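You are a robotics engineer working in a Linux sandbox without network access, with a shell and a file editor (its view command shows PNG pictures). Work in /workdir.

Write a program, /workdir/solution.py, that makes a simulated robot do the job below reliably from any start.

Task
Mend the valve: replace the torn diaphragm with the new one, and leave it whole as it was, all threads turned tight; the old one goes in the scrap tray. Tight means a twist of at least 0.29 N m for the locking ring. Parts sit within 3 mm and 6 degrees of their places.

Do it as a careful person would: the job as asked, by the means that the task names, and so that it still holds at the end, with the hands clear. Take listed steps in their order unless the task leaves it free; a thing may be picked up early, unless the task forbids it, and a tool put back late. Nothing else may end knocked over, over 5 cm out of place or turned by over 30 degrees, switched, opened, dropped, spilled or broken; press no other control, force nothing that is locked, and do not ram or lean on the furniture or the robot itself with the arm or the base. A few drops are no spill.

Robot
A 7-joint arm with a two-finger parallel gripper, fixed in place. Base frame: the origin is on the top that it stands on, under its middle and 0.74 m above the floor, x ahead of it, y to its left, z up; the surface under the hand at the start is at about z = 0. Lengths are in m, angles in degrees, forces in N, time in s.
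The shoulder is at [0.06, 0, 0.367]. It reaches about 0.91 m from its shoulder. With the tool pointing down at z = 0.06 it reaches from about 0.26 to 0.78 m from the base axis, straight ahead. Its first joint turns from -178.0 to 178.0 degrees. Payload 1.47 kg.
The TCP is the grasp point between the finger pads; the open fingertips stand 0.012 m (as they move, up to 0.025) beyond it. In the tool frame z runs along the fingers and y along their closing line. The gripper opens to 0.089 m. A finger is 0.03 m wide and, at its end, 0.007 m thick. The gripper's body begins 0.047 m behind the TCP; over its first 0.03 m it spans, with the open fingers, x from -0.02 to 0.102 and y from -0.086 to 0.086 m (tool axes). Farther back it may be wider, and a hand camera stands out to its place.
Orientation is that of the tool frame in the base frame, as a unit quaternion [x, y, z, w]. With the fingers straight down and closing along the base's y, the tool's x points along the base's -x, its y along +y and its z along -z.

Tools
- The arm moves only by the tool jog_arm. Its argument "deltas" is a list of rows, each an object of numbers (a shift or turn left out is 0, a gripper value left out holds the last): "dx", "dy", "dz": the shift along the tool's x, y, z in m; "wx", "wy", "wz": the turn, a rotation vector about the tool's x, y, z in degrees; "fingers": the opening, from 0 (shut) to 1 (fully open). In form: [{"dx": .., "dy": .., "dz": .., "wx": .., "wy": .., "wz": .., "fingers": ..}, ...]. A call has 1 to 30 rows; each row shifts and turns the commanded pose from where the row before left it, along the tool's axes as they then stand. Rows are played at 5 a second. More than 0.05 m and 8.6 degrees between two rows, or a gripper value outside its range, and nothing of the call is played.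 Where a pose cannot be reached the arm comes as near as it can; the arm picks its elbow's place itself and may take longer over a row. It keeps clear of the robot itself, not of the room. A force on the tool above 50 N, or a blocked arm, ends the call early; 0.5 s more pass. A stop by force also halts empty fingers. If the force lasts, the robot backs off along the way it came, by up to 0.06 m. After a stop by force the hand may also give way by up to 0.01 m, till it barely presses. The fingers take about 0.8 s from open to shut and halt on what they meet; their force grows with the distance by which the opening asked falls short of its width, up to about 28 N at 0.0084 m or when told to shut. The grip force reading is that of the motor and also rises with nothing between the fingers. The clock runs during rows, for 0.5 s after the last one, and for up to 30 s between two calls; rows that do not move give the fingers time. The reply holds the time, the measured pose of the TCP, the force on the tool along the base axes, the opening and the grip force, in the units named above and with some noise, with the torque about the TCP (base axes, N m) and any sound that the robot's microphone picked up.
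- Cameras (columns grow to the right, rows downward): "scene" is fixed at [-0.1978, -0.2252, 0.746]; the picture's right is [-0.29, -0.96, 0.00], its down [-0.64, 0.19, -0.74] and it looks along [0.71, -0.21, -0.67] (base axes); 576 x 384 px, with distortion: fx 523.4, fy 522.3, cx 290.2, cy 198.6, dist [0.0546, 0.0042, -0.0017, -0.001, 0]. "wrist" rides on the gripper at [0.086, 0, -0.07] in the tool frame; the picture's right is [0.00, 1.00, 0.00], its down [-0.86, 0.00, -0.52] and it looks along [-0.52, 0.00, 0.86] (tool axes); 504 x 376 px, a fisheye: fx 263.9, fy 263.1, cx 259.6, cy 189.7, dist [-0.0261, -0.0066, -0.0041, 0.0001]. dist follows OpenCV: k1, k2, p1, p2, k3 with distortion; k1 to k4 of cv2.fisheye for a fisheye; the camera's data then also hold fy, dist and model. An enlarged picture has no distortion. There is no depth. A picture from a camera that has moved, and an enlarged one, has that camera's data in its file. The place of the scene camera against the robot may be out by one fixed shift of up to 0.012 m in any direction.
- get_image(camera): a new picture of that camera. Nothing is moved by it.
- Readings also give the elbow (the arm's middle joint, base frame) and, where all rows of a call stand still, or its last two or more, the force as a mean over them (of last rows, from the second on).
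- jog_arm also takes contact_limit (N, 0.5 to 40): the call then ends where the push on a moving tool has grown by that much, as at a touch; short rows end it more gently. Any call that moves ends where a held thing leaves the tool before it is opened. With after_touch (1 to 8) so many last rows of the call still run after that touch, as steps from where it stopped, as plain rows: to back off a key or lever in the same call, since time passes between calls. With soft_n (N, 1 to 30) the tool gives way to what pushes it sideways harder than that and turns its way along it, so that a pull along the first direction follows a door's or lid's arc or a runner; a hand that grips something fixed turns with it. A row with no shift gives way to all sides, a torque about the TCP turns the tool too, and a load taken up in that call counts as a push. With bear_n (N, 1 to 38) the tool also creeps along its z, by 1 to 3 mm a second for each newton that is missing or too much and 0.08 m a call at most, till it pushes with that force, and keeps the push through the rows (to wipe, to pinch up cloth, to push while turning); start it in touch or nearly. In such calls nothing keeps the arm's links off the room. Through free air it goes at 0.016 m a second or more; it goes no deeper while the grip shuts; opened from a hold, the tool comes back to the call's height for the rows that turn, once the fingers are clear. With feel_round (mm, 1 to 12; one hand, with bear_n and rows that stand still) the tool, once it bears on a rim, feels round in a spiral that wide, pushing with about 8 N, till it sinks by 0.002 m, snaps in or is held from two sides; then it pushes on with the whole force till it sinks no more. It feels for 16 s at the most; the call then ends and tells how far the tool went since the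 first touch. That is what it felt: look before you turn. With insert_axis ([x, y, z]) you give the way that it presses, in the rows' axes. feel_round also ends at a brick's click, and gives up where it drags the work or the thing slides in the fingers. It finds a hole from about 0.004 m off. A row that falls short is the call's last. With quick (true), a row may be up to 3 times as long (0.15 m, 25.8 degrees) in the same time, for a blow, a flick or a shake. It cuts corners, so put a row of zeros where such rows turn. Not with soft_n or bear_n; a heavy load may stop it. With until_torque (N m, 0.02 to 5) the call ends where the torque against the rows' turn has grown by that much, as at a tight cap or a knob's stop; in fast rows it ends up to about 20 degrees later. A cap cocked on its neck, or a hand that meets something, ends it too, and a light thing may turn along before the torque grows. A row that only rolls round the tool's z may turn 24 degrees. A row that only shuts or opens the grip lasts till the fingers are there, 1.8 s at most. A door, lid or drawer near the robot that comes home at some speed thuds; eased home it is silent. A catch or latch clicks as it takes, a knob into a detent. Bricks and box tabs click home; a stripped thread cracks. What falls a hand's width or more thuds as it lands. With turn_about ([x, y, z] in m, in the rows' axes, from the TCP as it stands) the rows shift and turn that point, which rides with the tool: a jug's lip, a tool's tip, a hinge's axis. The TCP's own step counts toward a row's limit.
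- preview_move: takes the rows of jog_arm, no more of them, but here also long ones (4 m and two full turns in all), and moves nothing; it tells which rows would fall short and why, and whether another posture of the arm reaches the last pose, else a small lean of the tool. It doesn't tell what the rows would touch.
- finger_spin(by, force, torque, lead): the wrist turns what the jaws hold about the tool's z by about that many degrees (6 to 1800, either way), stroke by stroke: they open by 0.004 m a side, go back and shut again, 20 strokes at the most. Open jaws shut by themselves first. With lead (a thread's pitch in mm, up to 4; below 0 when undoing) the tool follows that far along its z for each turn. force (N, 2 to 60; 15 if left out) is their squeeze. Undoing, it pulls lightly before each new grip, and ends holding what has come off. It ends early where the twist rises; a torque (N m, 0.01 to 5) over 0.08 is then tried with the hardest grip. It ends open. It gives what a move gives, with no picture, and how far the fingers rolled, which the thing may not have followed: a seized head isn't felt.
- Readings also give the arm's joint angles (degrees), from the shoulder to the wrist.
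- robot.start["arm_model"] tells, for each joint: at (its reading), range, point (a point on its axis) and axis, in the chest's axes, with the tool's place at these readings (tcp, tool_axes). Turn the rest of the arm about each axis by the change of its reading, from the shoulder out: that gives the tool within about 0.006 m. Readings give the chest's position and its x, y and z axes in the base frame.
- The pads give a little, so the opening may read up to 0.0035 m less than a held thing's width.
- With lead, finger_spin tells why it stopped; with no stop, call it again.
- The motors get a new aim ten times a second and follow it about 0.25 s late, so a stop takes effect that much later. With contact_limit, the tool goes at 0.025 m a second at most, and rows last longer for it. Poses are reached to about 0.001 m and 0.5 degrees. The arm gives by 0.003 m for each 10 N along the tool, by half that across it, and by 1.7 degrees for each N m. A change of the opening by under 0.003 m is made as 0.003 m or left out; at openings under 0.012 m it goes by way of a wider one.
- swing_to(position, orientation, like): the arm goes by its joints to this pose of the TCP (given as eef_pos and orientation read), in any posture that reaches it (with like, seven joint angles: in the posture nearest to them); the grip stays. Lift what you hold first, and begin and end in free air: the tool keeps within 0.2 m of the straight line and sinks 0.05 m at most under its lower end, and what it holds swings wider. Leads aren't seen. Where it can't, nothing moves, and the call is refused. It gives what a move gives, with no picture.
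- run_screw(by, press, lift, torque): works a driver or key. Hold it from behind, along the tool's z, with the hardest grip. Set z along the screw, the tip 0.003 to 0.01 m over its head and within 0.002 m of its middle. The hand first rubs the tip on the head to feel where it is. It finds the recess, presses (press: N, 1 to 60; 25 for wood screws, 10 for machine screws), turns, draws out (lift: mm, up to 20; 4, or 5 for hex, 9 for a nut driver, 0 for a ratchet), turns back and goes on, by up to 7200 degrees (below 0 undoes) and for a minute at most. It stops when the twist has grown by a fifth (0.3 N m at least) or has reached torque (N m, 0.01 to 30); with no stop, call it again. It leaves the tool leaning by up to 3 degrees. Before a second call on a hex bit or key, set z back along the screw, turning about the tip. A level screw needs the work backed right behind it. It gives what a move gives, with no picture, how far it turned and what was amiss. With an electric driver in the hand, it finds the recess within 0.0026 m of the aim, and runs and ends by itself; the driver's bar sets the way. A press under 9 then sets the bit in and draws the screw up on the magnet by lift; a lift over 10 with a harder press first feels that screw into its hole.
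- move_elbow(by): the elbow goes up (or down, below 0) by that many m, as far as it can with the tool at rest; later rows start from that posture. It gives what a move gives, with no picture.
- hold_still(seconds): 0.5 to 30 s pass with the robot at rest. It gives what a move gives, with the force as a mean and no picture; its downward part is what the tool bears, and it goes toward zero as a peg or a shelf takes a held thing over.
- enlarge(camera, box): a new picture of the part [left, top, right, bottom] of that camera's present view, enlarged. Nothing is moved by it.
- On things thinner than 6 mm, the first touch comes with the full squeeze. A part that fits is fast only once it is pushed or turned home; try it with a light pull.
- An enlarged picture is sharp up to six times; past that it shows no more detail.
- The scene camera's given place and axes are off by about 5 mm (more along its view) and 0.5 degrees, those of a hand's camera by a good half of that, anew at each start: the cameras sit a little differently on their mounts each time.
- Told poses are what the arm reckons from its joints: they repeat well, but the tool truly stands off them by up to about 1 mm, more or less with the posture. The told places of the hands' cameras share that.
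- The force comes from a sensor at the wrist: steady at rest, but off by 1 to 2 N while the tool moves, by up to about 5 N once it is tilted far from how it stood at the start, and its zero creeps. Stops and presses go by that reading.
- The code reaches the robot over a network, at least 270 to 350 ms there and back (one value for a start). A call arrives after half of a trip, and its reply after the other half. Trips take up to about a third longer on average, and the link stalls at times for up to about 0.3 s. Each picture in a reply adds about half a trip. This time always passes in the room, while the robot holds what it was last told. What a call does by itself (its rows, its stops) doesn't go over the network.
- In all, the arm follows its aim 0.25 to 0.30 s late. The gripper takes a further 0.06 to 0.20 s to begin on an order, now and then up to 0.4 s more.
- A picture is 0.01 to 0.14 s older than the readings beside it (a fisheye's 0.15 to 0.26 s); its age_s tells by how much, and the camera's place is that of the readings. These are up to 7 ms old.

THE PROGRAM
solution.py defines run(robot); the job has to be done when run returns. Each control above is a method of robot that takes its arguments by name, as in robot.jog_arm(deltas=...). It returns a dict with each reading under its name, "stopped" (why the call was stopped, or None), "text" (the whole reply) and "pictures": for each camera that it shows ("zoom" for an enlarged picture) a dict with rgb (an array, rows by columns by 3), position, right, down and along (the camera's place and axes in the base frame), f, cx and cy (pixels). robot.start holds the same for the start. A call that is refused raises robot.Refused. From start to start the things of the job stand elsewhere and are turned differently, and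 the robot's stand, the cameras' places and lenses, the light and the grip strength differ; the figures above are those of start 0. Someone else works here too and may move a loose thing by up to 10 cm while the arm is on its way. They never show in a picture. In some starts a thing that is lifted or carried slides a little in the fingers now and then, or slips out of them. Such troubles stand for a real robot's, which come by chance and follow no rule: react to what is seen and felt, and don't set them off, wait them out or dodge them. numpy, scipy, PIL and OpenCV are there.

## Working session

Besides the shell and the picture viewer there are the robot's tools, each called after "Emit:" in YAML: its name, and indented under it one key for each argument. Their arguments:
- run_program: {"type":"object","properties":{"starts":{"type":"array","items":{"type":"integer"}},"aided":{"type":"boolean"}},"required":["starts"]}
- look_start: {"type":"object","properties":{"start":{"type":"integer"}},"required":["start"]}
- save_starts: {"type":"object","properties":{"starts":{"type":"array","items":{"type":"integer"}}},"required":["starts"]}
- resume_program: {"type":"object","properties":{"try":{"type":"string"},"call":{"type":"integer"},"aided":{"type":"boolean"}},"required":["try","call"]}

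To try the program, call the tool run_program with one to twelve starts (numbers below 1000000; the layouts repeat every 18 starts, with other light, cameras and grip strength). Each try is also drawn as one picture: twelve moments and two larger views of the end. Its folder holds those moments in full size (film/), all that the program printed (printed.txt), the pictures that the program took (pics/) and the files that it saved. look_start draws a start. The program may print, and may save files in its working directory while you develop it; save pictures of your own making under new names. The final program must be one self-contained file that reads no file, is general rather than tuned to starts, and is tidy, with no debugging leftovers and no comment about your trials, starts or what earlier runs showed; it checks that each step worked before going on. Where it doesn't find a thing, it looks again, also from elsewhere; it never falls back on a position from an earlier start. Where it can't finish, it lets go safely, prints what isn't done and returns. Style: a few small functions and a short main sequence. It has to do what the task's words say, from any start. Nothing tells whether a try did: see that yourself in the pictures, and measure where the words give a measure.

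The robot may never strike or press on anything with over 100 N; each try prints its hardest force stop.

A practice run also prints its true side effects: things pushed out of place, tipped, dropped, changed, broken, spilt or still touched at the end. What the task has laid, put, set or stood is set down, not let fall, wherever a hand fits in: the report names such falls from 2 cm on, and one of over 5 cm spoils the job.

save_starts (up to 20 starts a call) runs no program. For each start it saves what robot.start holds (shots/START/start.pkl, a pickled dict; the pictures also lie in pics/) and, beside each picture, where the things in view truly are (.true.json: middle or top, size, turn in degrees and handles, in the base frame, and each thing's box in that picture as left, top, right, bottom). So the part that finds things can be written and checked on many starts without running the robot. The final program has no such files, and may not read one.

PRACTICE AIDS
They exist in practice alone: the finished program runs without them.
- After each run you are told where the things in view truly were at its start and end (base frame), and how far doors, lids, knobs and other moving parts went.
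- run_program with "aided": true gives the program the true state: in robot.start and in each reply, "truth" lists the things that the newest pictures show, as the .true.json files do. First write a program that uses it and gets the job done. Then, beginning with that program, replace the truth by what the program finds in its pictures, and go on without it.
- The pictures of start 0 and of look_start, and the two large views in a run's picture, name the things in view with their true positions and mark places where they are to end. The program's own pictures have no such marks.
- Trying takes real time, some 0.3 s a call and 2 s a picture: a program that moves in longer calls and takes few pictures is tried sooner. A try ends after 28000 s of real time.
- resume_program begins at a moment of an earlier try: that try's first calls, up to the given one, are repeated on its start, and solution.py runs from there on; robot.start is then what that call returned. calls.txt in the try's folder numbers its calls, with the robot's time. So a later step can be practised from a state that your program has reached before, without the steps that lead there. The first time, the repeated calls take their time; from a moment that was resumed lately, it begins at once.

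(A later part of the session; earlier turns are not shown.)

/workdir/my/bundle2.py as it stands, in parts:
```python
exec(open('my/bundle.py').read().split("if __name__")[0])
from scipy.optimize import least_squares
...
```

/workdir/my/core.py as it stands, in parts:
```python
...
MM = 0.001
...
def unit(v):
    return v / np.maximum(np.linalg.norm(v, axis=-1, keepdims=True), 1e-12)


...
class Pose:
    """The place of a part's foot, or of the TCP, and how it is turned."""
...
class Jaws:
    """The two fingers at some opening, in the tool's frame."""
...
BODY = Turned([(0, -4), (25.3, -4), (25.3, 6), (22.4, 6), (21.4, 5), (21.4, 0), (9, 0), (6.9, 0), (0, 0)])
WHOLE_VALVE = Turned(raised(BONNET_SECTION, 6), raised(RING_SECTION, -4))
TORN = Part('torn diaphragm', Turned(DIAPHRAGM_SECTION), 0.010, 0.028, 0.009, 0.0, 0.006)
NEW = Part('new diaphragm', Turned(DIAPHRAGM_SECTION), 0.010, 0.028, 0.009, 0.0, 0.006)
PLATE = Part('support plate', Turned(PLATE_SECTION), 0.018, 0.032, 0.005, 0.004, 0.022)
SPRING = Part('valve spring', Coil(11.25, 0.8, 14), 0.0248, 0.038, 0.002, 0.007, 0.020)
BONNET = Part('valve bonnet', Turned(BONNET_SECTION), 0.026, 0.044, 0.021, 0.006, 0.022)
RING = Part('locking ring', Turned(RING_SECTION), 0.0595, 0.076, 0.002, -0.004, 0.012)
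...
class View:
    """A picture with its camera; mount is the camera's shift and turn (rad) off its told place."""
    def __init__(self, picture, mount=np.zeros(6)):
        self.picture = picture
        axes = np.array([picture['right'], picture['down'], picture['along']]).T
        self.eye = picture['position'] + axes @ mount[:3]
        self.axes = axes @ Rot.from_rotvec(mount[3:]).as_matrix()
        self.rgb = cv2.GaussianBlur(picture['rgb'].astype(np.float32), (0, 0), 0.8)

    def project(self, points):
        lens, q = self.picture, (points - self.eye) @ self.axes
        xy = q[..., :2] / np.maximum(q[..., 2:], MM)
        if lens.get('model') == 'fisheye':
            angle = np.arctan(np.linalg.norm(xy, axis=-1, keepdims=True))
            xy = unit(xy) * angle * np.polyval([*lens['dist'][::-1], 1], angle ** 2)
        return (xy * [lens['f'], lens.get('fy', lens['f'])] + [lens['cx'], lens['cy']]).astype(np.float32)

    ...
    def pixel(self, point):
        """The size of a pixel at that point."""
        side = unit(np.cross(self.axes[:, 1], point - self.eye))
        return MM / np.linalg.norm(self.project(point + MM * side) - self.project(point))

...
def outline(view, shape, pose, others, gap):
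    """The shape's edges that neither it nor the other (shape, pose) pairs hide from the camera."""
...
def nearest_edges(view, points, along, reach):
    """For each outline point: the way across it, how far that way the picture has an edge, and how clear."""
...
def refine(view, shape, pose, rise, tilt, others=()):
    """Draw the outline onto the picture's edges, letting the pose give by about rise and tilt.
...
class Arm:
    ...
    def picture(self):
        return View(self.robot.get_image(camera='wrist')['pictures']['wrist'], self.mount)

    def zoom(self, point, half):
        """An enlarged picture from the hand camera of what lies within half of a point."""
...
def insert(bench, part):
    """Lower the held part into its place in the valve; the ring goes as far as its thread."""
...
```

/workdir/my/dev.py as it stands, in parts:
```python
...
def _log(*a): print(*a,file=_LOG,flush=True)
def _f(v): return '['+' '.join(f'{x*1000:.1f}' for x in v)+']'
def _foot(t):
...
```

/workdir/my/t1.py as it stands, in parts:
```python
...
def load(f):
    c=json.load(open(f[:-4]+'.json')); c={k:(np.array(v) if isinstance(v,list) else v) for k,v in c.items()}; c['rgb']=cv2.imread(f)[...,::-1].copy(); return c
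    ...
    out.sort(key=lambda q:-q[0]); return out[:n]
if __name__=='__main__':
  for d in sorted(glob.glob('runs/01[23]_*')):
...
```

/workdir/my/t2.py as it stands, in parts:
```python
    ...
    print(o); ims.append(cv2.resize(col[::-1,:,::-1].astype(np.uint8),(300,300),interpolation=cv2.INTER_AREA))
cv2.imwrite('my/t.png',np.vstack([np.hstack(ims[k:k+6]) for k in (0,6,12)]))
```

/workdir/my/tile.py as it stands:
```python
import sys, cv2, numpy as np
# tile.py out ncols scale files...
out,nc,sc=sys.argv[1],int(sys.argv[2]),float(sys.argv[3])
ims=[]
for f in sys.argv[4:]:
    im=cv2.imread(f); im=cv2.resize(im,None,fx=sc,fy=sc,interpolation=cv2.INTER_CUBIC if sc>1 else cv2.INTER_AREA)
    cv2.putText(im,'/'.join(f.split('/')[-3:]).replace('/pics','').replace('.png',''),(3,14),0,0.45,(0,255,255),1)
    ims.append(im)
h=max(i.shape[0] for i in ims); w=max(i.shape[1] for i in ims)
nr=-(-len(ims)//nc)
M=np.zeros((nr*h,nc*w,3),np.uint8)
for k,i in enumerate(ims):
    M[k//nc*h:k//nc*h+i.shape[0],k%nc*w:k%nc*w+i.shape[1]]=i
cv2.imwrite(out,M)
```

```bash
cd /workdir && grep -E "SEE|STEP|TROUBLE|MOUNT|MOVED|NOTE|bear" runs/016_start13/log.txt | cut -c1-190; ls runs/016_start13 runs/016_start13/pics | head -20
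```

```text
  SEE #3 whole find_valve<survey share 0.76 at [304.0 -232.0 64.6] tilt 0.1 dguess [-0.2 3.2 -1.7] 
  SEE #4 new diaphragm survey<run share 0.74 at [415.8 -188.5 -2.3] tilt 0.2 dguess [1.8 3.5 -2.3] err [-0.2 1.5 -2.3] ttilt 0
  SEE #7 whole calibrate<calibrate share 0.85 at [305.0 -232.4 63.7] tilt 0.1 dguess [0.9 -0.4 -0.9] 
  SEE #10 whole calibrate<calibrate share 0.84 at [304.8 -233.7 63.6] tilt 0.1 dguess [-0.1 -1.2 -0.1] 
  SEE #13 whole calibrate<calibrate share 0.82 at [303.4 -232.4 63.5] tilt 0.2 dguess [-1.5 1.2 -0.1] 
  SEE #16 whole calibrate<calibrate share 0.84 at [304.8 -232.7 63.5] tilt 0.2 dguess [1.4 -0.3 0.0] 
MOUNT [0.3 0.8 -2.7] [ 0.19 -0.05 -0.03] valve [303.9 -233.4 66.0] yaw 42.0
STEP park locking ring call 16
  SEE #19 locking ring reach_round<take share 0.82 at [303.8 -233.3 61.8] tilt 0.2 dguess [-0.1 0.1 -0.2] err [-0.2 -0.3 -0.2] ttilt 0
  SEE #22 locking ring reach_round<take share 0.87 at [303.9 -233.6 61.8] tilt 0.2 dguess [0.1 -0.2 -0.0] err [-0.1 -0.6 -0.2] ttilt 0
  SEE #74 locking ring look_at_load<take share 0.81 at [304.1 -233.0 131.1] tilt 0.3 dguess [-0.1 0.6 -1.2] err [0.1 0.0 -0.9] ttilt 0
  SEE #74 valve bonnet is_seated<look_at_load share 0.69 at [303.6 -233.4 71.6] tilt 0.1 dguess [-0.3 -0.0 -0.4] err [-0.4 -0.4 -0.9] ttilt 0
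STEP park valve bonnet call 80
  SEE #85 valve bonnet reach_round<take share 0.83 at [303.7 -233.4 71.7] tilt 0.2 dguess [0.1 0.1 0.1] err [-0.3 -0.4 -0.8] ttilt 0
  SEE #89 valve bonnet reach_round<take share 0.82 at [304.0 -233.4 71.9] tilt 0.2 dguess [0.3 -0.0 0.2] err [-0.0 -0.4 -0.6] ttilt 0
  SEE #96 valve bonnet look_at_load<take share 0.89 at [303.9 -234.9 108.3] tilt 0.3 dguess [-0.2 -0.6 -0.1] err [-0.1 0.1 -0.2] ttilt 0
  SEE #96 valve spring is_seated<look_at_load share 0.00 at [304.4 -233.3 72.9] tilt 2.3 dguess [0.6 0.2 -0.1] err [0.4 -0.3 -0.1] ttilt 0
TROUBLE 96 the valve spring is not in its place
STEP park valve spring call 102
  SEE #107 valve spring reach_round<take share 0.83 at [303.8 -233.3 72.6] tilt 0.5 dguess [-0.1 0.1 -0.4] err [-0.2 -0.3 -0.4] ttilt 0
  SEE #115 valve spring reach_round<take share 0.86 at [304.1 -233.2 72.3] tilt 0.0 dguess [0.3 0.1 -0.3] err [0.1 -0.2 -0.7] ttilt 0
  SEE #121 valve spring look_at_load<take share 0.80 at [305.8 -232.7 106.9] tilt 1.0 dguess [0.7 0.9 -1.4] err [0.8 1.3 -2.1] ttilt 0
  SEE #121 support plate is_seated<look_at_load share 0.83 at [303.8 -233.8 69.7] tilt 0.2 dguess [-0.1 -0.4 -0.3] err [-0.2 -0.8 -0.3] ttilt 0
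STEP park support plate call 127
  SEE #132 support plate reach_round<take share 0.93 at [304.0 -233.7 69.6] tilt 0.1 dguess [0.2 0.1 -0.1] err [-0.0 -0.7 -0.4] ttilt 0
  SEE #141 support plate reach_round<take share 0.84 at [304.1 -233.6 69.6] tilt 0.1 dguess [0.1 0.1 -0.0] err [0.1 -0.6 -0.4] ttilt 0
  SEE #149 support plate look_at_load<take share 0.86 at [304.4 -233.4 108.9] tilt 0.3 dguess [0.0 -0.6 0.4] err [-0.6 -0.4 -0.1] ttilt 1
  SEE #149 torn diaphragm is_seated<look_at_load share 0.90 at [303.2 -233.4 65.6] tilt 0.2 dguess [-0.7 0.0 -0.4] err [0.2 -0.4 -0.4] ttilt 0
STEP scrap torn diaphragm call 155
  SEE #160 torn diaphragm reach_round<take share 0.94 at [303.1 -233.1 65.8] tilt 0.1 dguess [-0.1 0.3 0.3] err [0.1 -0.1 -0.2] ttilt 0
  SEE #166 torn diaphragm reach_round<take share 0.92 at [303.4 -232.8 65.9] tilt 0.2 dguess [0.3 0.2 0.1] err [0.4 0.2 -0.1] ttilt 0
  SEE #177 torn diaphragm look_at_load<take share 0.44 at [306.7 -233.3 90.9] tilt 2.1 dguess [2.1 0.2 -2.3] err [2.7 0.7 -3.1] ttilt 0
  SEE #177 body look_at_load<take share 0.61 at [304.0 -233.8 65.7] tilt 0.3 dguess [0.2 -0.3 -0.3] 
  SEE #188 torn diaphragm scrap<persist share 0.86 at [518.7 -374.5 4.4] tilt 0.1 dguess [-0.8 -0.4 0.5] err [-0.3 -0.5 0.4] ttilt 0
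STEP fit new diaphragm call 188
  SEE #191 new diaphragm reach_round<take share 0.87 at [415.7 -190.4 -0.2] tilt 0.1 dguess [-0.1 -1.9 2.1] err [-0.3 -0.4 -0.2] ttilt 0
  SEE #196 new diaphragm reach_round<take share 0.79 at [415.8 -190.5 0.1] tilt 0.1 dguess [0.1 -0.1 0.2] err [-0.2 -0.5 0.1] ttilt 0
  SEE #207 new diaphragm look_at_load<insert share 0.43 at [306.0 -231.5 90.6] tilt 0.7 dguess [1.7 1.7 -2.0] err [1.0 1.5 -2.4] ttilt 0
  SEE #207 body look_at_load<insert share 0.61 at [304.2 -233.3 65.9] tilt 0.3 dguess [0.1 0.4 -0.1] 
  SEE #220 new diaphragm is_seated<fit share 0.97 at [303.8 -233.1 65.9] tilt 0.2 dguess [-0.3 0.2 -0.1] err [-0.2 -0.1 -0.1] ttilt 0
STEP fit support plate call 220
  SEE #224 support plate reach_round<take share 0.87 at [272.1 -502.0 0.2] tilt 0.2 dguess [-1.0 1.3 0.1] err [-0.9 0.0 0.2] ttilt 0
  SEE #233 support plate reach_round<take share 0.88 at [272.2 -502.2 0.2] tilt 0.1 dguess [0.1 -0.3 -0.0] err [-0.8 -0.2 0.2] ttilt 0
  SEE #239 support plate look_at_load<insert share 0.78 at [304.4 -233.4 107.4] tilt 0.4 dguess [0.0 0.0 -0.2] err [-0.6 -0.4 -0.6] ttilt 0
  SEE #239 new diaphragm is_seated<look_at_load share 0.82 at [303.0 -233.7 67.8] tilt 1.9 dguess [-1.2 -0.4 1.8] err [-1.0 -0.7 1.8] ttilt 0
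  SEE #246 support plate is_seated<fit share 0.94 at [304.1 -233.7 69.7] tilt 0.2 dguess [-0.1 -0.4 -0.3] err [0.1 0.3 -0.3] ttilt 0
STEP fit valve spring call 246
  SEE #251 valve spring reach_round<take share 0.82 at [348.6 -473.9 -1.4] tilt 1.0 dguess [0.0 -0.2 0.3] err [0.6 1.1 -1.4] ttilt 0
  SEE #256 valve spring reach_round<take share 0.88 at [347.5 -475.0 0.1] tilt 0.5 dguess [-1.0 -1.1 1.5] err [-0.5 0.0 0.1] ttilt 0
  SEE #267 valve spring look_at_load<insert share 0.74 at [304.8 -231.9 106.7] tilt 0.8 dguess [0.9 1.1 -1.5] err [0.8 1.1 -1.3] ttilt 0
  SEE #267 support plate is_seated<look_at_load share 0.85 at [304.1 -234.1 70.2] tilt 0.2 dguess [-0.1 -0.7 0.2] err [0.1 -0.1 0.2] ttilt 0
   #278 t457.1 15 bear_n=5 soft_n=1 p[305.0 -234.6 109.0] w24.8 F[-1.0, 0.0, 4.9] M0.0  
TROUBLE 278 the valve spring does not go home
  SEE #281 valve spring look_at_load<insert share 0.76 at [303.3 -233.1 106.1] tilt 1.7 dguess [-0.3 -0.2 -0.1] err [1.3 0.9 -1.9] ttilt 1
  SEE #281 support plate is_seated<look_at_load share 0.84 at [304.0 -233.9 70.1] tilt 0.2 dguess [-0.2 -0.5 0.1] err [-0.0 0.1 0.1] ttilt 0
   #292 t477.5 15 bear_n=5 soft_n=1 p[304.8 -233.5 98.3] w24.8 F[0.2, 0.3, 5.9] M0.0  
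  SEE #295 valve spring is_seated<fit share 0.83 at [303.5 -234.6 72.7] tilt 1.6 dguess [-0.7 -1.2 -0.3] err [-0.5 -0.6 -0.3] ttilt 0
STEP fit valve bonnet call 295
  SEE #300 valve bonnet reach_round<take share 0.88 at [287.8 -398.8 0.3] tilt 0.2 dguess [0.1 0.2 0.2] err [-0.2 0.2 -0.2] ttilt 0
  SEE #308 valve bonnet reach_round<take share 0.87 at [287.5 -398.8 0.1] tilt 0.2 dguess [-0.2 0.1 -0.2] err [-0.5 0.2 -0.4] ttilt 0
  SEE #319 valve bonnet look_at_load<insert share 0.88 at [303.5 -232.5 105.6] tilt 0.3 dguess [0.4 0.7 0.4] err [-0.5 0.5 0.1] ttilt 0
  SEE #319 valve spring is_seated<look_at_load share 0.00 at [304.2 -233.3 73.0] tilt 0.0 dguess [0.0 0.0 0.0] err [0.2 0.7 0.0] ttilt 0
  SEE #332 valve bonnet is_seated<fit share 0.85 at [304.1 -233.9 72.0] tilt 0.2 dguess [-0.0 -0.6 -0.0] err [0.1 0.1 -0.5] ttilt 0
STEP fit locking ring call 332
  SEE #336 locking ring reach_round<take share 0.78 at [213.5 -322.4 -0.1] tilt 0.0 dguess [0.2 -0.4 0.5] err [0.5 -0.4 -0.1] ttilt 0
  SEE #341 locking ring reach_round<take share 0.77 at [213.3 -322.7 -0.5] tilt 0.0 dguess [-0.1 -0.2 -0.4] err [0.3 -0.7 -0.5] ttilt 0
  SEE #352 locking ring look_at_load<insert share 0.80 at [303.7 -232.5 133.8] tilt 0.1 dguess [0.0 -0.3 0.6] err [-0.3 -0.5 -0.2] ttilt 0
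  SEE #352 valve bonnet is_seated<look_at_load share 0.73 at [304.2 -234.5 71.6] tilt 0.0 dguess [-0.0 -1.2 -0.4] err [0.2 -0.5 -0.9] ttilt 0
   #361 t575.1 5 bear_n=4 soft_n=1 p[302.7 -231.4 89.3] w58.5 F[-0.5, -0.9, 0.3] M-0.71  
  SEE #417 locking ring is_seated<fit share 0.80 at [303.9 -233.3 61.8] tilt 0.1 dguess [-0.3 0.0 -0.2] err [-0.1 -0.3 -0.2] ttilt 0
runs/016_start13:
calls.txt
film
film.png
log.txt
pics
printed.txt
rec.pkl
solution.py

runs/016_start13/pics:
000_scene.json
000_scene.png
000_wrist.json
000_wrist.png
003_wrist.json
003_wrist.png
004_zoom.json
004_zoom.png
005_zoom.json
```

```bash
cd /workdir && cat > my/rep.py <<'E'
import sys; sys.path.insert(0,'my')
from core import *
import pickle,glob,json,os
PARTS={p.name:p for p in (TORN,NEW,PLATE,SPRING,BONNET,RING)}
def shape_of(n): return Jaws(n) if isinstance(n,float) else BODY if n=='body' else WHOLE_VALVE if n=='whole' else PARTS[n].shape
def P(t): return Pose(t[0],Rot.from_quat(t[1]))
def foot(t):
    h={'locking ring':.024,'valve bonnet':.041,'valve spring':.014,'support plate':.014}.get(t['name'],.022); return np.array(t['centre'])-[0,0,h/2]
def fmt(v): return '['+' '.join(f'{x*1000:.1f}' for x in v)+']'
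def records(d):
    R=pickle.load(open(d+'/rec.pkl','rb')); files={}
    for f in glob.glob(d+'/pics/*zoom.json'):
        c=json.load(open(f)); files[(tuple(np.round(c['position'],4)),round(c['f'],1),round(c['cx'],1),round(c['cy'],1))]=f[:-5]+'.png'
    for r in R:
        c=r['cam']; r['file']=files.get((tuple(np.round(c['position'],4)),round(c['f'],1),round(c['cx'],1),round(c['cy'],1))); r['dir']=d
    return [r for r in R if r['file']]
def view_of(r):
    v=View({**r['cam'],'rgb':cv2.imread(r['file'])[...,::-1].copy()}); v.eye,v.axes=r['eye'],r['axes']; return v
def others_of(r): return [(shape_of(n),P((p,q))) for n,p,q in r['others']]
def overlay(v,S,pose,others,text='',scale=1.2):
    im=cv2.resize(v.picture['rgb'][...,::-1].copy(),None,fx=scale,fy=scale,interpolation=cv2.INTER_CUBIC)
    pts,al=outline(v,S,pose,others,1.2*MM)
    if len(pts):
        reach=0.4*max(MM,3*v.pixel(pose.pos)); _,o,c=nearest_edges(v,pts,al,reach)
        for u,ok in zip((v.project(pts)+.5)*scale-.5,(abs(o)<reach/2)&(c>0.3)): cv2.circle(im,tuple(np.round(u*16).astype(int)),12,(0,255,0) if ok else (0,0,255),-1,cv2.LINE_AA,4)
    cv2.putText(im,text,(3,14),0,0.5,(0,255,255),1); return im
def montage(ims,nc,out='my/t.png'):
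    h=max(i.shape[0] for i in ims); w=max(i.shape[1] for i in ims); M=np.zeros((-(-len(ims)//nc)*h,nc*w,3),np.uint8)
    for k,i in enumerate(ims): M[k//nc*h:k//nc*h+i.shape[0],k%nc*w:k%nc*w+i.shape[1]]=i
    cv2.imwrite(out,M)
if __name__=='__main__':
    ims=[]; sc=float(os.environ.get('S',1.1))
    for a in sys.argv[2:]:
        if a.startswith('runs/'): R=records(a); continue
        n,_,key=a.partition(':')
        for r in R:
            if r['n']==int(n) and key in r['name']:
                ims.append(overlay(view_of(r),shape_of(r['name']),P(r['pose']),others_of(r),f"{r['dir'][5:]} {r['n']} {r['name']} {r['share']:.2f}",sc)); break
    montage(ims,int(sys.argv[1]))
E
python3 my/rep.py 3 runs/016_start13 177:torn 207:new 121:spring 267:spring 239:new 96:spring
```

```text
(no output)
```

View /workdir/my/t.png

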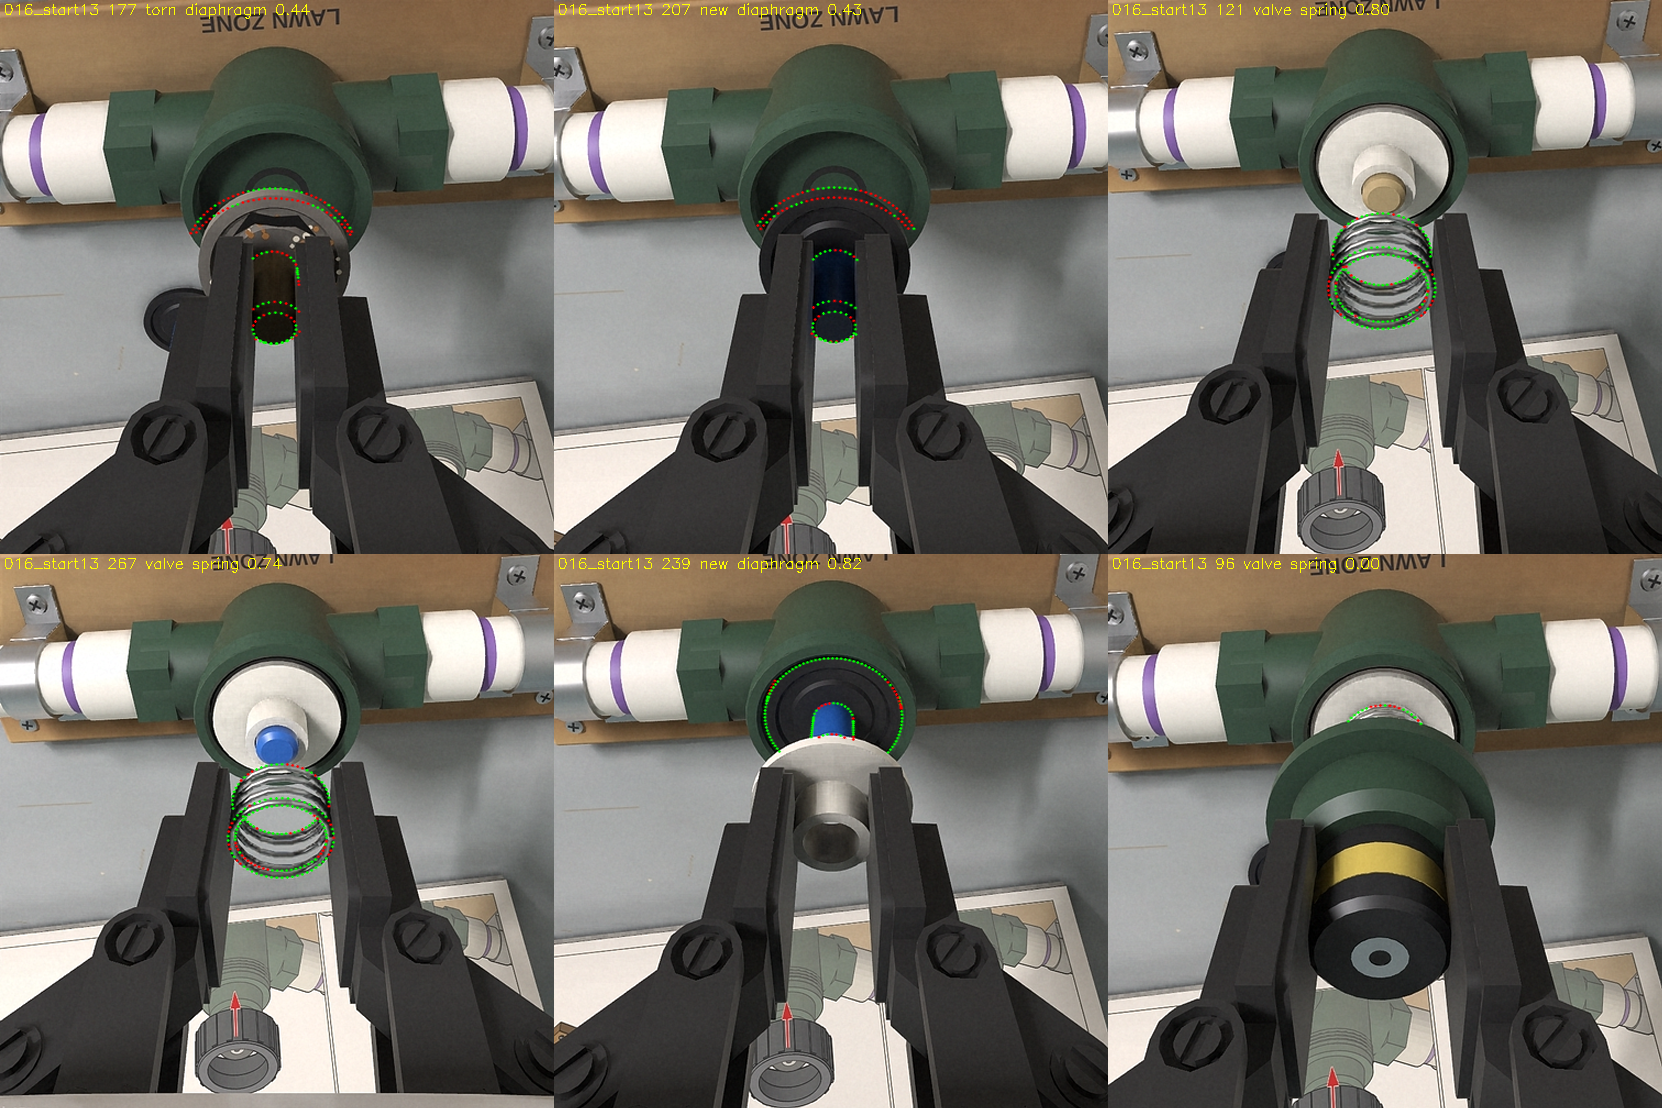

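```bash
cd /workdir && awk '/#35[3-9] |#36[0-9] |#40[0-9] |#41[0-9] /' runs/016_start13/log.txt | cut -c1-150; awk '/#5[5-9] |#6[0-9] |#7[0-2] /' runs/016_start13/log.txt | cut -c1-120; cat > my/t3.py <<'E'
exec(open('my/rep.py').read().split("if __name__")[0])
class Sq:
    def __init__(s,shape,k): s.shape,s.k=shape,np.array(k)
    def holds(s,p): return s.shape.holds(p/s.k)
    def edges(s,eye,gap):
        p,a=s.shape.edges(eye/s.k,gap); return p*s.k,unit(a*s.k)
ims=[]
for r in records('runs/016_start13'):
    if r['n'] in (177,207) and 'dia' in r['name']:
        v=view_of(r); g=Pose(r['guess'][0],Rot.from_euler('z',42,degrees=True)); o=others_of(r); res=[]
        for sx in (1,1.03,1.06,1.09):
          for sy in (.82,.84,.86,.88,.9):
            for sz in (1,1.04,1.08):
                p,s=refine(v,Sq(TORN.shape,[sx,sy,sz]),g,0.3*MM,0.3,o); res.append((round(s,2),sx,sy,sz,fmt(p.pos-g.pos),p))
        res.sort(key=lambda q:-q[0]); print([q[:5] for q in res[:5]],[q[:5] for q in res if q[1]==1 and q[3]==1])
        q=res[0]; ims.append(overlay(v,Sq(TORN.shape,q[1:4]),q[5],o,'',3)[500:1100,400:1100])
montage(ims,2)
E
python3 my/t3.py
```

```text
   #353 t561.1 1  p[304.1 -232.3 157.3] w59.6 F[-0.4, 0.0, 0.0] M0.01  
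   #354 t564.2 11 contact_limit=3 p[304.0 -232.3 104.7] w59.6 F[-0.1, 0.1, 0.2] M0.01  
   #355 t565.3 1  p[303.9 -232.3 103.6] w59.6 F[-0.4, 0.0, -0.1] M0.01  
   #356 t566.5 1  p[305.3 -233.1 103.7] w59.6 F[-0.2, -0.2, -0.1] M0.01  
   #357 t567.6 1  p[303.9 -233.3 103.5] w59.6 F[-0.4, 0.2, -0.3] M0.01  
   #358 t568.6 1  p[305.1 -232.9 103.3] w59.6 F[-0.4, 0.1, 0.1] M0.0  
   #359 t569.7 1  p[305.0 -232.9 103.3] w59.6 F[-0.4, -0.1, 0.0] M-0.01  
   #360 t572.6 10 contact_limit=3 p[304.7 -233.0 91.5] w59.6 F[-0.4, 0.2, 0.4] M0.01 STOP 
   #361 t575.1 5 bear_n=4 soft_n=1 p[302.7 -231.4 89.3] w58.5 F[-0.5, -0.9, 0.3] M-0.71  
   #362 t579.1 15 until_torque=0.3 p[306.3 -233.2 88.1] w58.5 F[5.3, -1.1, -0.9] M0.05  
   #363 t581.0 1  p[306.3 -233.1 88.0] w75.9 F[-0.4, 0.4, -0.2] M0.0  
   #364 t584.9 15  p[303.6 -231.0 87.0] w75.9 F[-0.4, 0.2, 0.0] M0.0  
   #365 t586.0 1  p[305.0 -233.3 87.1] w75.9 F[-0.7, 0.2, -0.3] M0.01  
   #366 t587.1 1  p[304.6 -233.2 87.9] w75.9 F[-0.7, 0.2, 0.2] M0.0  
   #367 t589.2 1  p[303.7 -233.2 87.9] w59.6 F[-3.0, -0.6, 0.3] M0.02  
   #368 t593.1 15 until_torque=0.3 p[304.4 -233.4 86.9] w59.6 F[-2.0, 1.7, 4.4] M0.02  
   #369 t594.9 1  p[304.4 -233.4 86.9] w75.5 F[-0.4, 0.1, 0.1] M0.01  
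   #400 t670.6 1  p[304.1 -233.5 83.4] w75.5 F[-0.3, 0.0, 0.0] M0.01  
   #401 t671.7 1  p[304.2 -233.6 83.4] w75.5 F[-0.5, 0.1, -0.1] M0.0  
   #402 t672.8 1  p[304.2 -233.7 84.6] w75.5 F[-0.4, 0.0, -0.2] M0.0  
   #403 t674.9 1  p[304.1 -233.8 84.7] w58.5 F[-2.5, -2.7, 0.1] M0.03  
   #404 t681.9 30 until_torque=0.3 p[304.0 -233.6 83.8] w58.5 F[-4.2, 0.8, 7.2] M-0.03  
   #405 t683.9 1  p[304.0 -233.6 83.7] w75.5 F[-0.5, 0.0, 0.0] M0.0  
   #406 t687.7 15  p[304.6 -233.1 81.6] w75.5 F[-0.2, 0.1, 0.2] M0.01  
   #407 t688.9 1  p[304.5 -233.1 81.5] w75.5 F[-0.3, 0.0, 0.1] M0.01  
   #408 t690.0 1  p[304.2 -233.0 83.9] w75.5 F[-0.6, -0.1, -0.2] M0.01  
   #409 t692.1 1  p[304.0 -233.7 84.1] w59.6 F[-2.8, -0.9, 0.7] M-0.01  
   #410 t696.7 30 until_torque=0.3 p[304.2 -233.3 83.4] w59.2 F[0.1, 0.3, 2.5] M-0.31 STOP 
   #411 t697.8 1  p[304.3 -233.3 83.4] w59.2 F[-1.2, 0.5, 2.0] M0.23  
   #412 t699.0 1  p[304.4 -233.1 83.4] w59.2 F[0.2, -0.2, -0.1] M0.43  
   #413 t700.1 1  p[304.5 -232.9 83.3] w59.2 F[-0.9, 0.2, 1.3] M0.49  
   #414 t701.6 1  p[303.6 -234.1 83.4] w76.2 F[-0.3, 0.2, -0.1] M0.01  
   #415 t703.3 4  p[303.7 -232.6 156.1] w76.2 F[-0.1, -0.2, -0.2] M0.0  
   #416 t704.6 2  p[304.2 -232.8 156.0] w76.2 F[-0.5, 0.0, -0.6] M0.01  
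  SEE #417 locking ring is_seated<fit share 0.80 at [303.9 -233.3 61.8] tilt 0.1 dguess [-0.3 0.0 -0.2] err [-0.1 -0.3 -0.2] ttilt 0
   #418 t706.8 4  p[304.4 -233.8 220.4] w76.2 F[-0.3, -0.1, 0.1] M0.0  
   #55 t124.5 15  p[304.2 -233.7 90.6] w58.8 F[1.5, -3.6, -3.9] M-0.05  
   #56 t126.5 1  p[304.2 -233.6 90.6] w75.9 F[0.0, 0.1, -0.1] M0.01  
   #57 t130.4 15  p[303.6 -232.8 91.7] w75.9 F[0.1, 0.1, 0.3] M0.01  
   #58 t131.6 1  p[303.7 -232.8 91.7] w75.9 F[0.1, 0.1, 0.2] M0.01  
   #59 t132.7 1  p[304.0 -233.8 90.5] w75.9 F[0.3, 0.0, 0.5] M0.01  
   #60 t134.7 1  p[303.9 -233.7 90.5] w59.2 F[-0.2, 0.1, 0.7] M0.01  
   #61 t138.7 15  p[304.1 -234.1 91.5] w59.2 F[0.4, 0.8, 0.4] M-0.03  
   #62 t139.9 5 contact_limit=4 p[304.1 -234.0 91.4] w59.2 F[1.1, 1.5, 0.3] M-0.03 STOP 
   #63 t141.0 1  p[304.1 -234.1 91.4] w59.2 F[0.6, 2.0, 3.6] M-0.05  
   #64 t142.9 1  p[304.1 -234.0 91.3] w76.2 F[-0.1, 0.1, 0.2] M0.0  
   #65 t146.8 15  p[303.8 -233.6 90.5] w76.2 F[-0.1, 0.1, 0.1] M0.0  
   #66 t147.9 1  p[304.0 -232.4 90.3] w76.2 F[0.0, 0.2, 0.1] M0.0  
   #67 t149.0 1  p[304.2 -233.7 91.4] w76.2 F[-0.2, -0.1, 0.0] M0.0  
   #68 t151.2 1  p[304.1 -233.5 91.4] w59.6 F[-0.1, 0.1, 0.4] M0.01  
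   #69 t155.3 15  p[303.9 -233.6 91.8] w59.6 F[-0.6, 0.4, 3.1] M-0.01  
   #70 t157.3 5 contact_limit=4 p[303.6 -233.5 96.0] w59.6 F[0.1, 0.0, 0.1] M0.01  
   #71 t158.4 1  p[303.1 -233.0 106.3] w59.6 F[0.0, 0.0, -0.1] M0.01  
   #72 t160.3 5  p[303.5 -233.5 155.3] w59.6 F[-0.2, 0.4, -0.3] M0.0  
[(np.float32(0.62), 1, 0.84, 1, '[-0.0 -0.6 -0.1]'), (np.float32(0.58), 1, 0.86, 1, '[0.2 -0.4 -0.3]'), (np.float32(0.56), 1, 0.82, 1, '[0.1 -0.8 -0.0]'), (np.float32(0.54), 1, 0.88, 1, '[0.2 -0.5 -0.3]'), (np.float32(0.53), 1.03, 0.84, 1, '[0.6 -0.2 -0.7]')] [(np.float32(0.62), 1, 0.84, 1, '[-0.0 -0.6 -0.1]'), (np.float32(0.58), 1, 0.86, 1, '[0.2 -0.4 -0.3]'), (np.float32(0.56), 1, 0.82, 1, '[0.1 -0.8 -0.0]'), (np.float32(0.54), 1, 0.88, 1, '[0.2 -0.5 -0.3]'), (np.float32(0.48), 1, 0.9, 1, '[0.3 -0.6 -0.3]')]
[(np.float32(0.57), 1.03, 0.86, 1, '[1.2 1.1 -0.9]'), (np.float32(0.56), 1, 0.84, 1, '[0.3 0.4 0.1]'), (np.float32(0.55), 1.03, 0.84, 1, '[0.9 0.9 -0.6]'), (np.float32(0.53), 1, 0.86, 1, '[0.5 0.5 -0.1]'), (np.float32(0.51), 1.03, 0.84, 1.08, '[-0.6 -0.4 -0.4]')] [(np.float32(0.56), 1, 0.84, 1, '[0.3 0.4 0.1]'), (np.float32(0.53), 1, 0.86, 1, '[0.5 0.5 -0.1]'), (np.float32(0.5), 1, 0.88, 1, '[0.6 0.5 -0.2]'), (np.float32(0.48), 1, 0.9, 1, '[0.6 0.6 -0.2]'), (np.float32(0.47), 1, 0.82, 1, '[0.4 0.2 0.2]')]
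```

View /workdir/my/t.png

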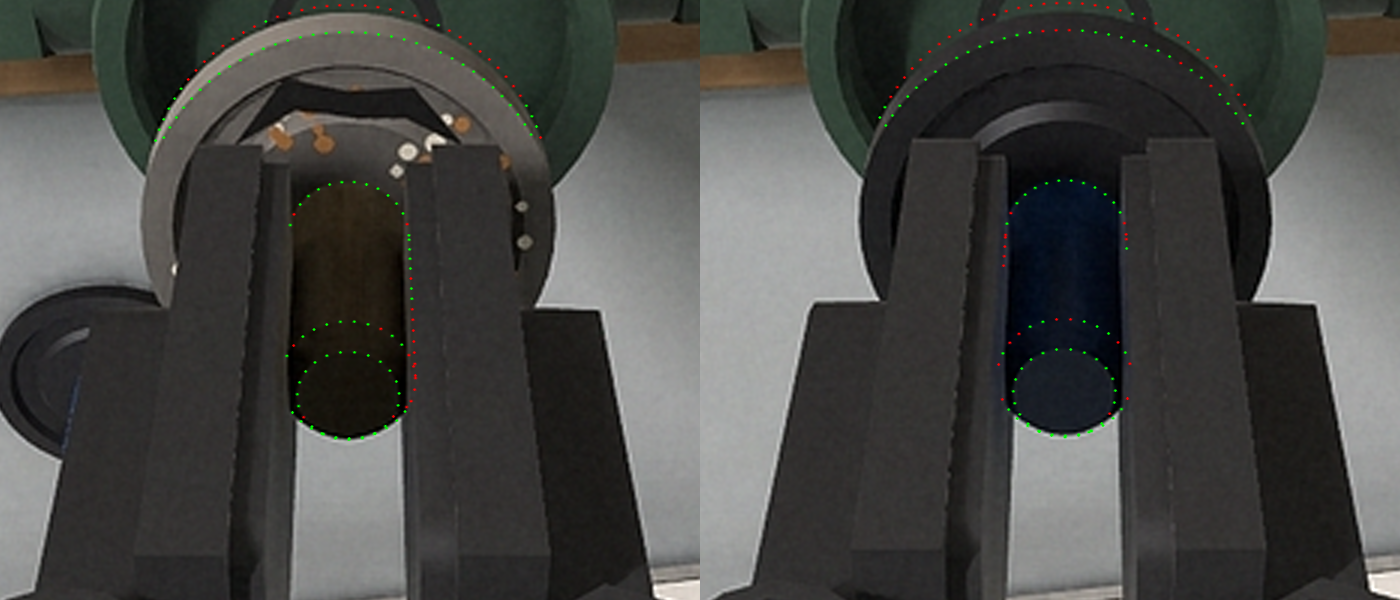

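```bash
cd /workdir && sed -e "s/dia=\[.*\],$/dia=[(0,0),(19.8,0),(20.55,1.0),(20.55,4),(17.2,4),(16.1,3),(12.6,3),(11.6,4.2),(6,4.2),(6,20.45),(4.5,22),(0,22)],/" my/bundle.py > my/bundle_b.py && sed -e "s#my/bundle.py#my/bundle_b.py#" -e "s#^pickle.dump.*##" my/bundle2.py > my/bundle2_b.py && python3 my/bundle2_b.py | grep -A1 "^dia"; python3 my/tile.py my/t.png 3 1.25 my/d/{05_new,29_old,06_new}.png
```

```text
dia [(0.0, 0.0), (20.36, -0.0), (20.56, 1.21), (20.55, 4.06), (17.41, 4.06), (16.42, 2.88), (12.96, 2.88), (11.96, 4.06), (5.99, 4.06), (5.99, 20.5), (4.48, 22.0), (0.0, 22.0)]
    [(1, 1, 282, 0.67), (1, 2, 14, 0.67), (2, 2, 392, 0.7), (2, 3, 28, 0.83), (3, 3, 953, 0.9), (4, 4, 785, 0.87), (5, 5, 700, 0.8), (6, 6, 523, 0.68), (7, 7, 478, 0.71), (8, 8, 141, 0.94), (8, 9, 234, 0.98), (9, 9, 279, 0.98), (9, 10, 2, 1.0), (10, 10, 207, 0.83)]
```

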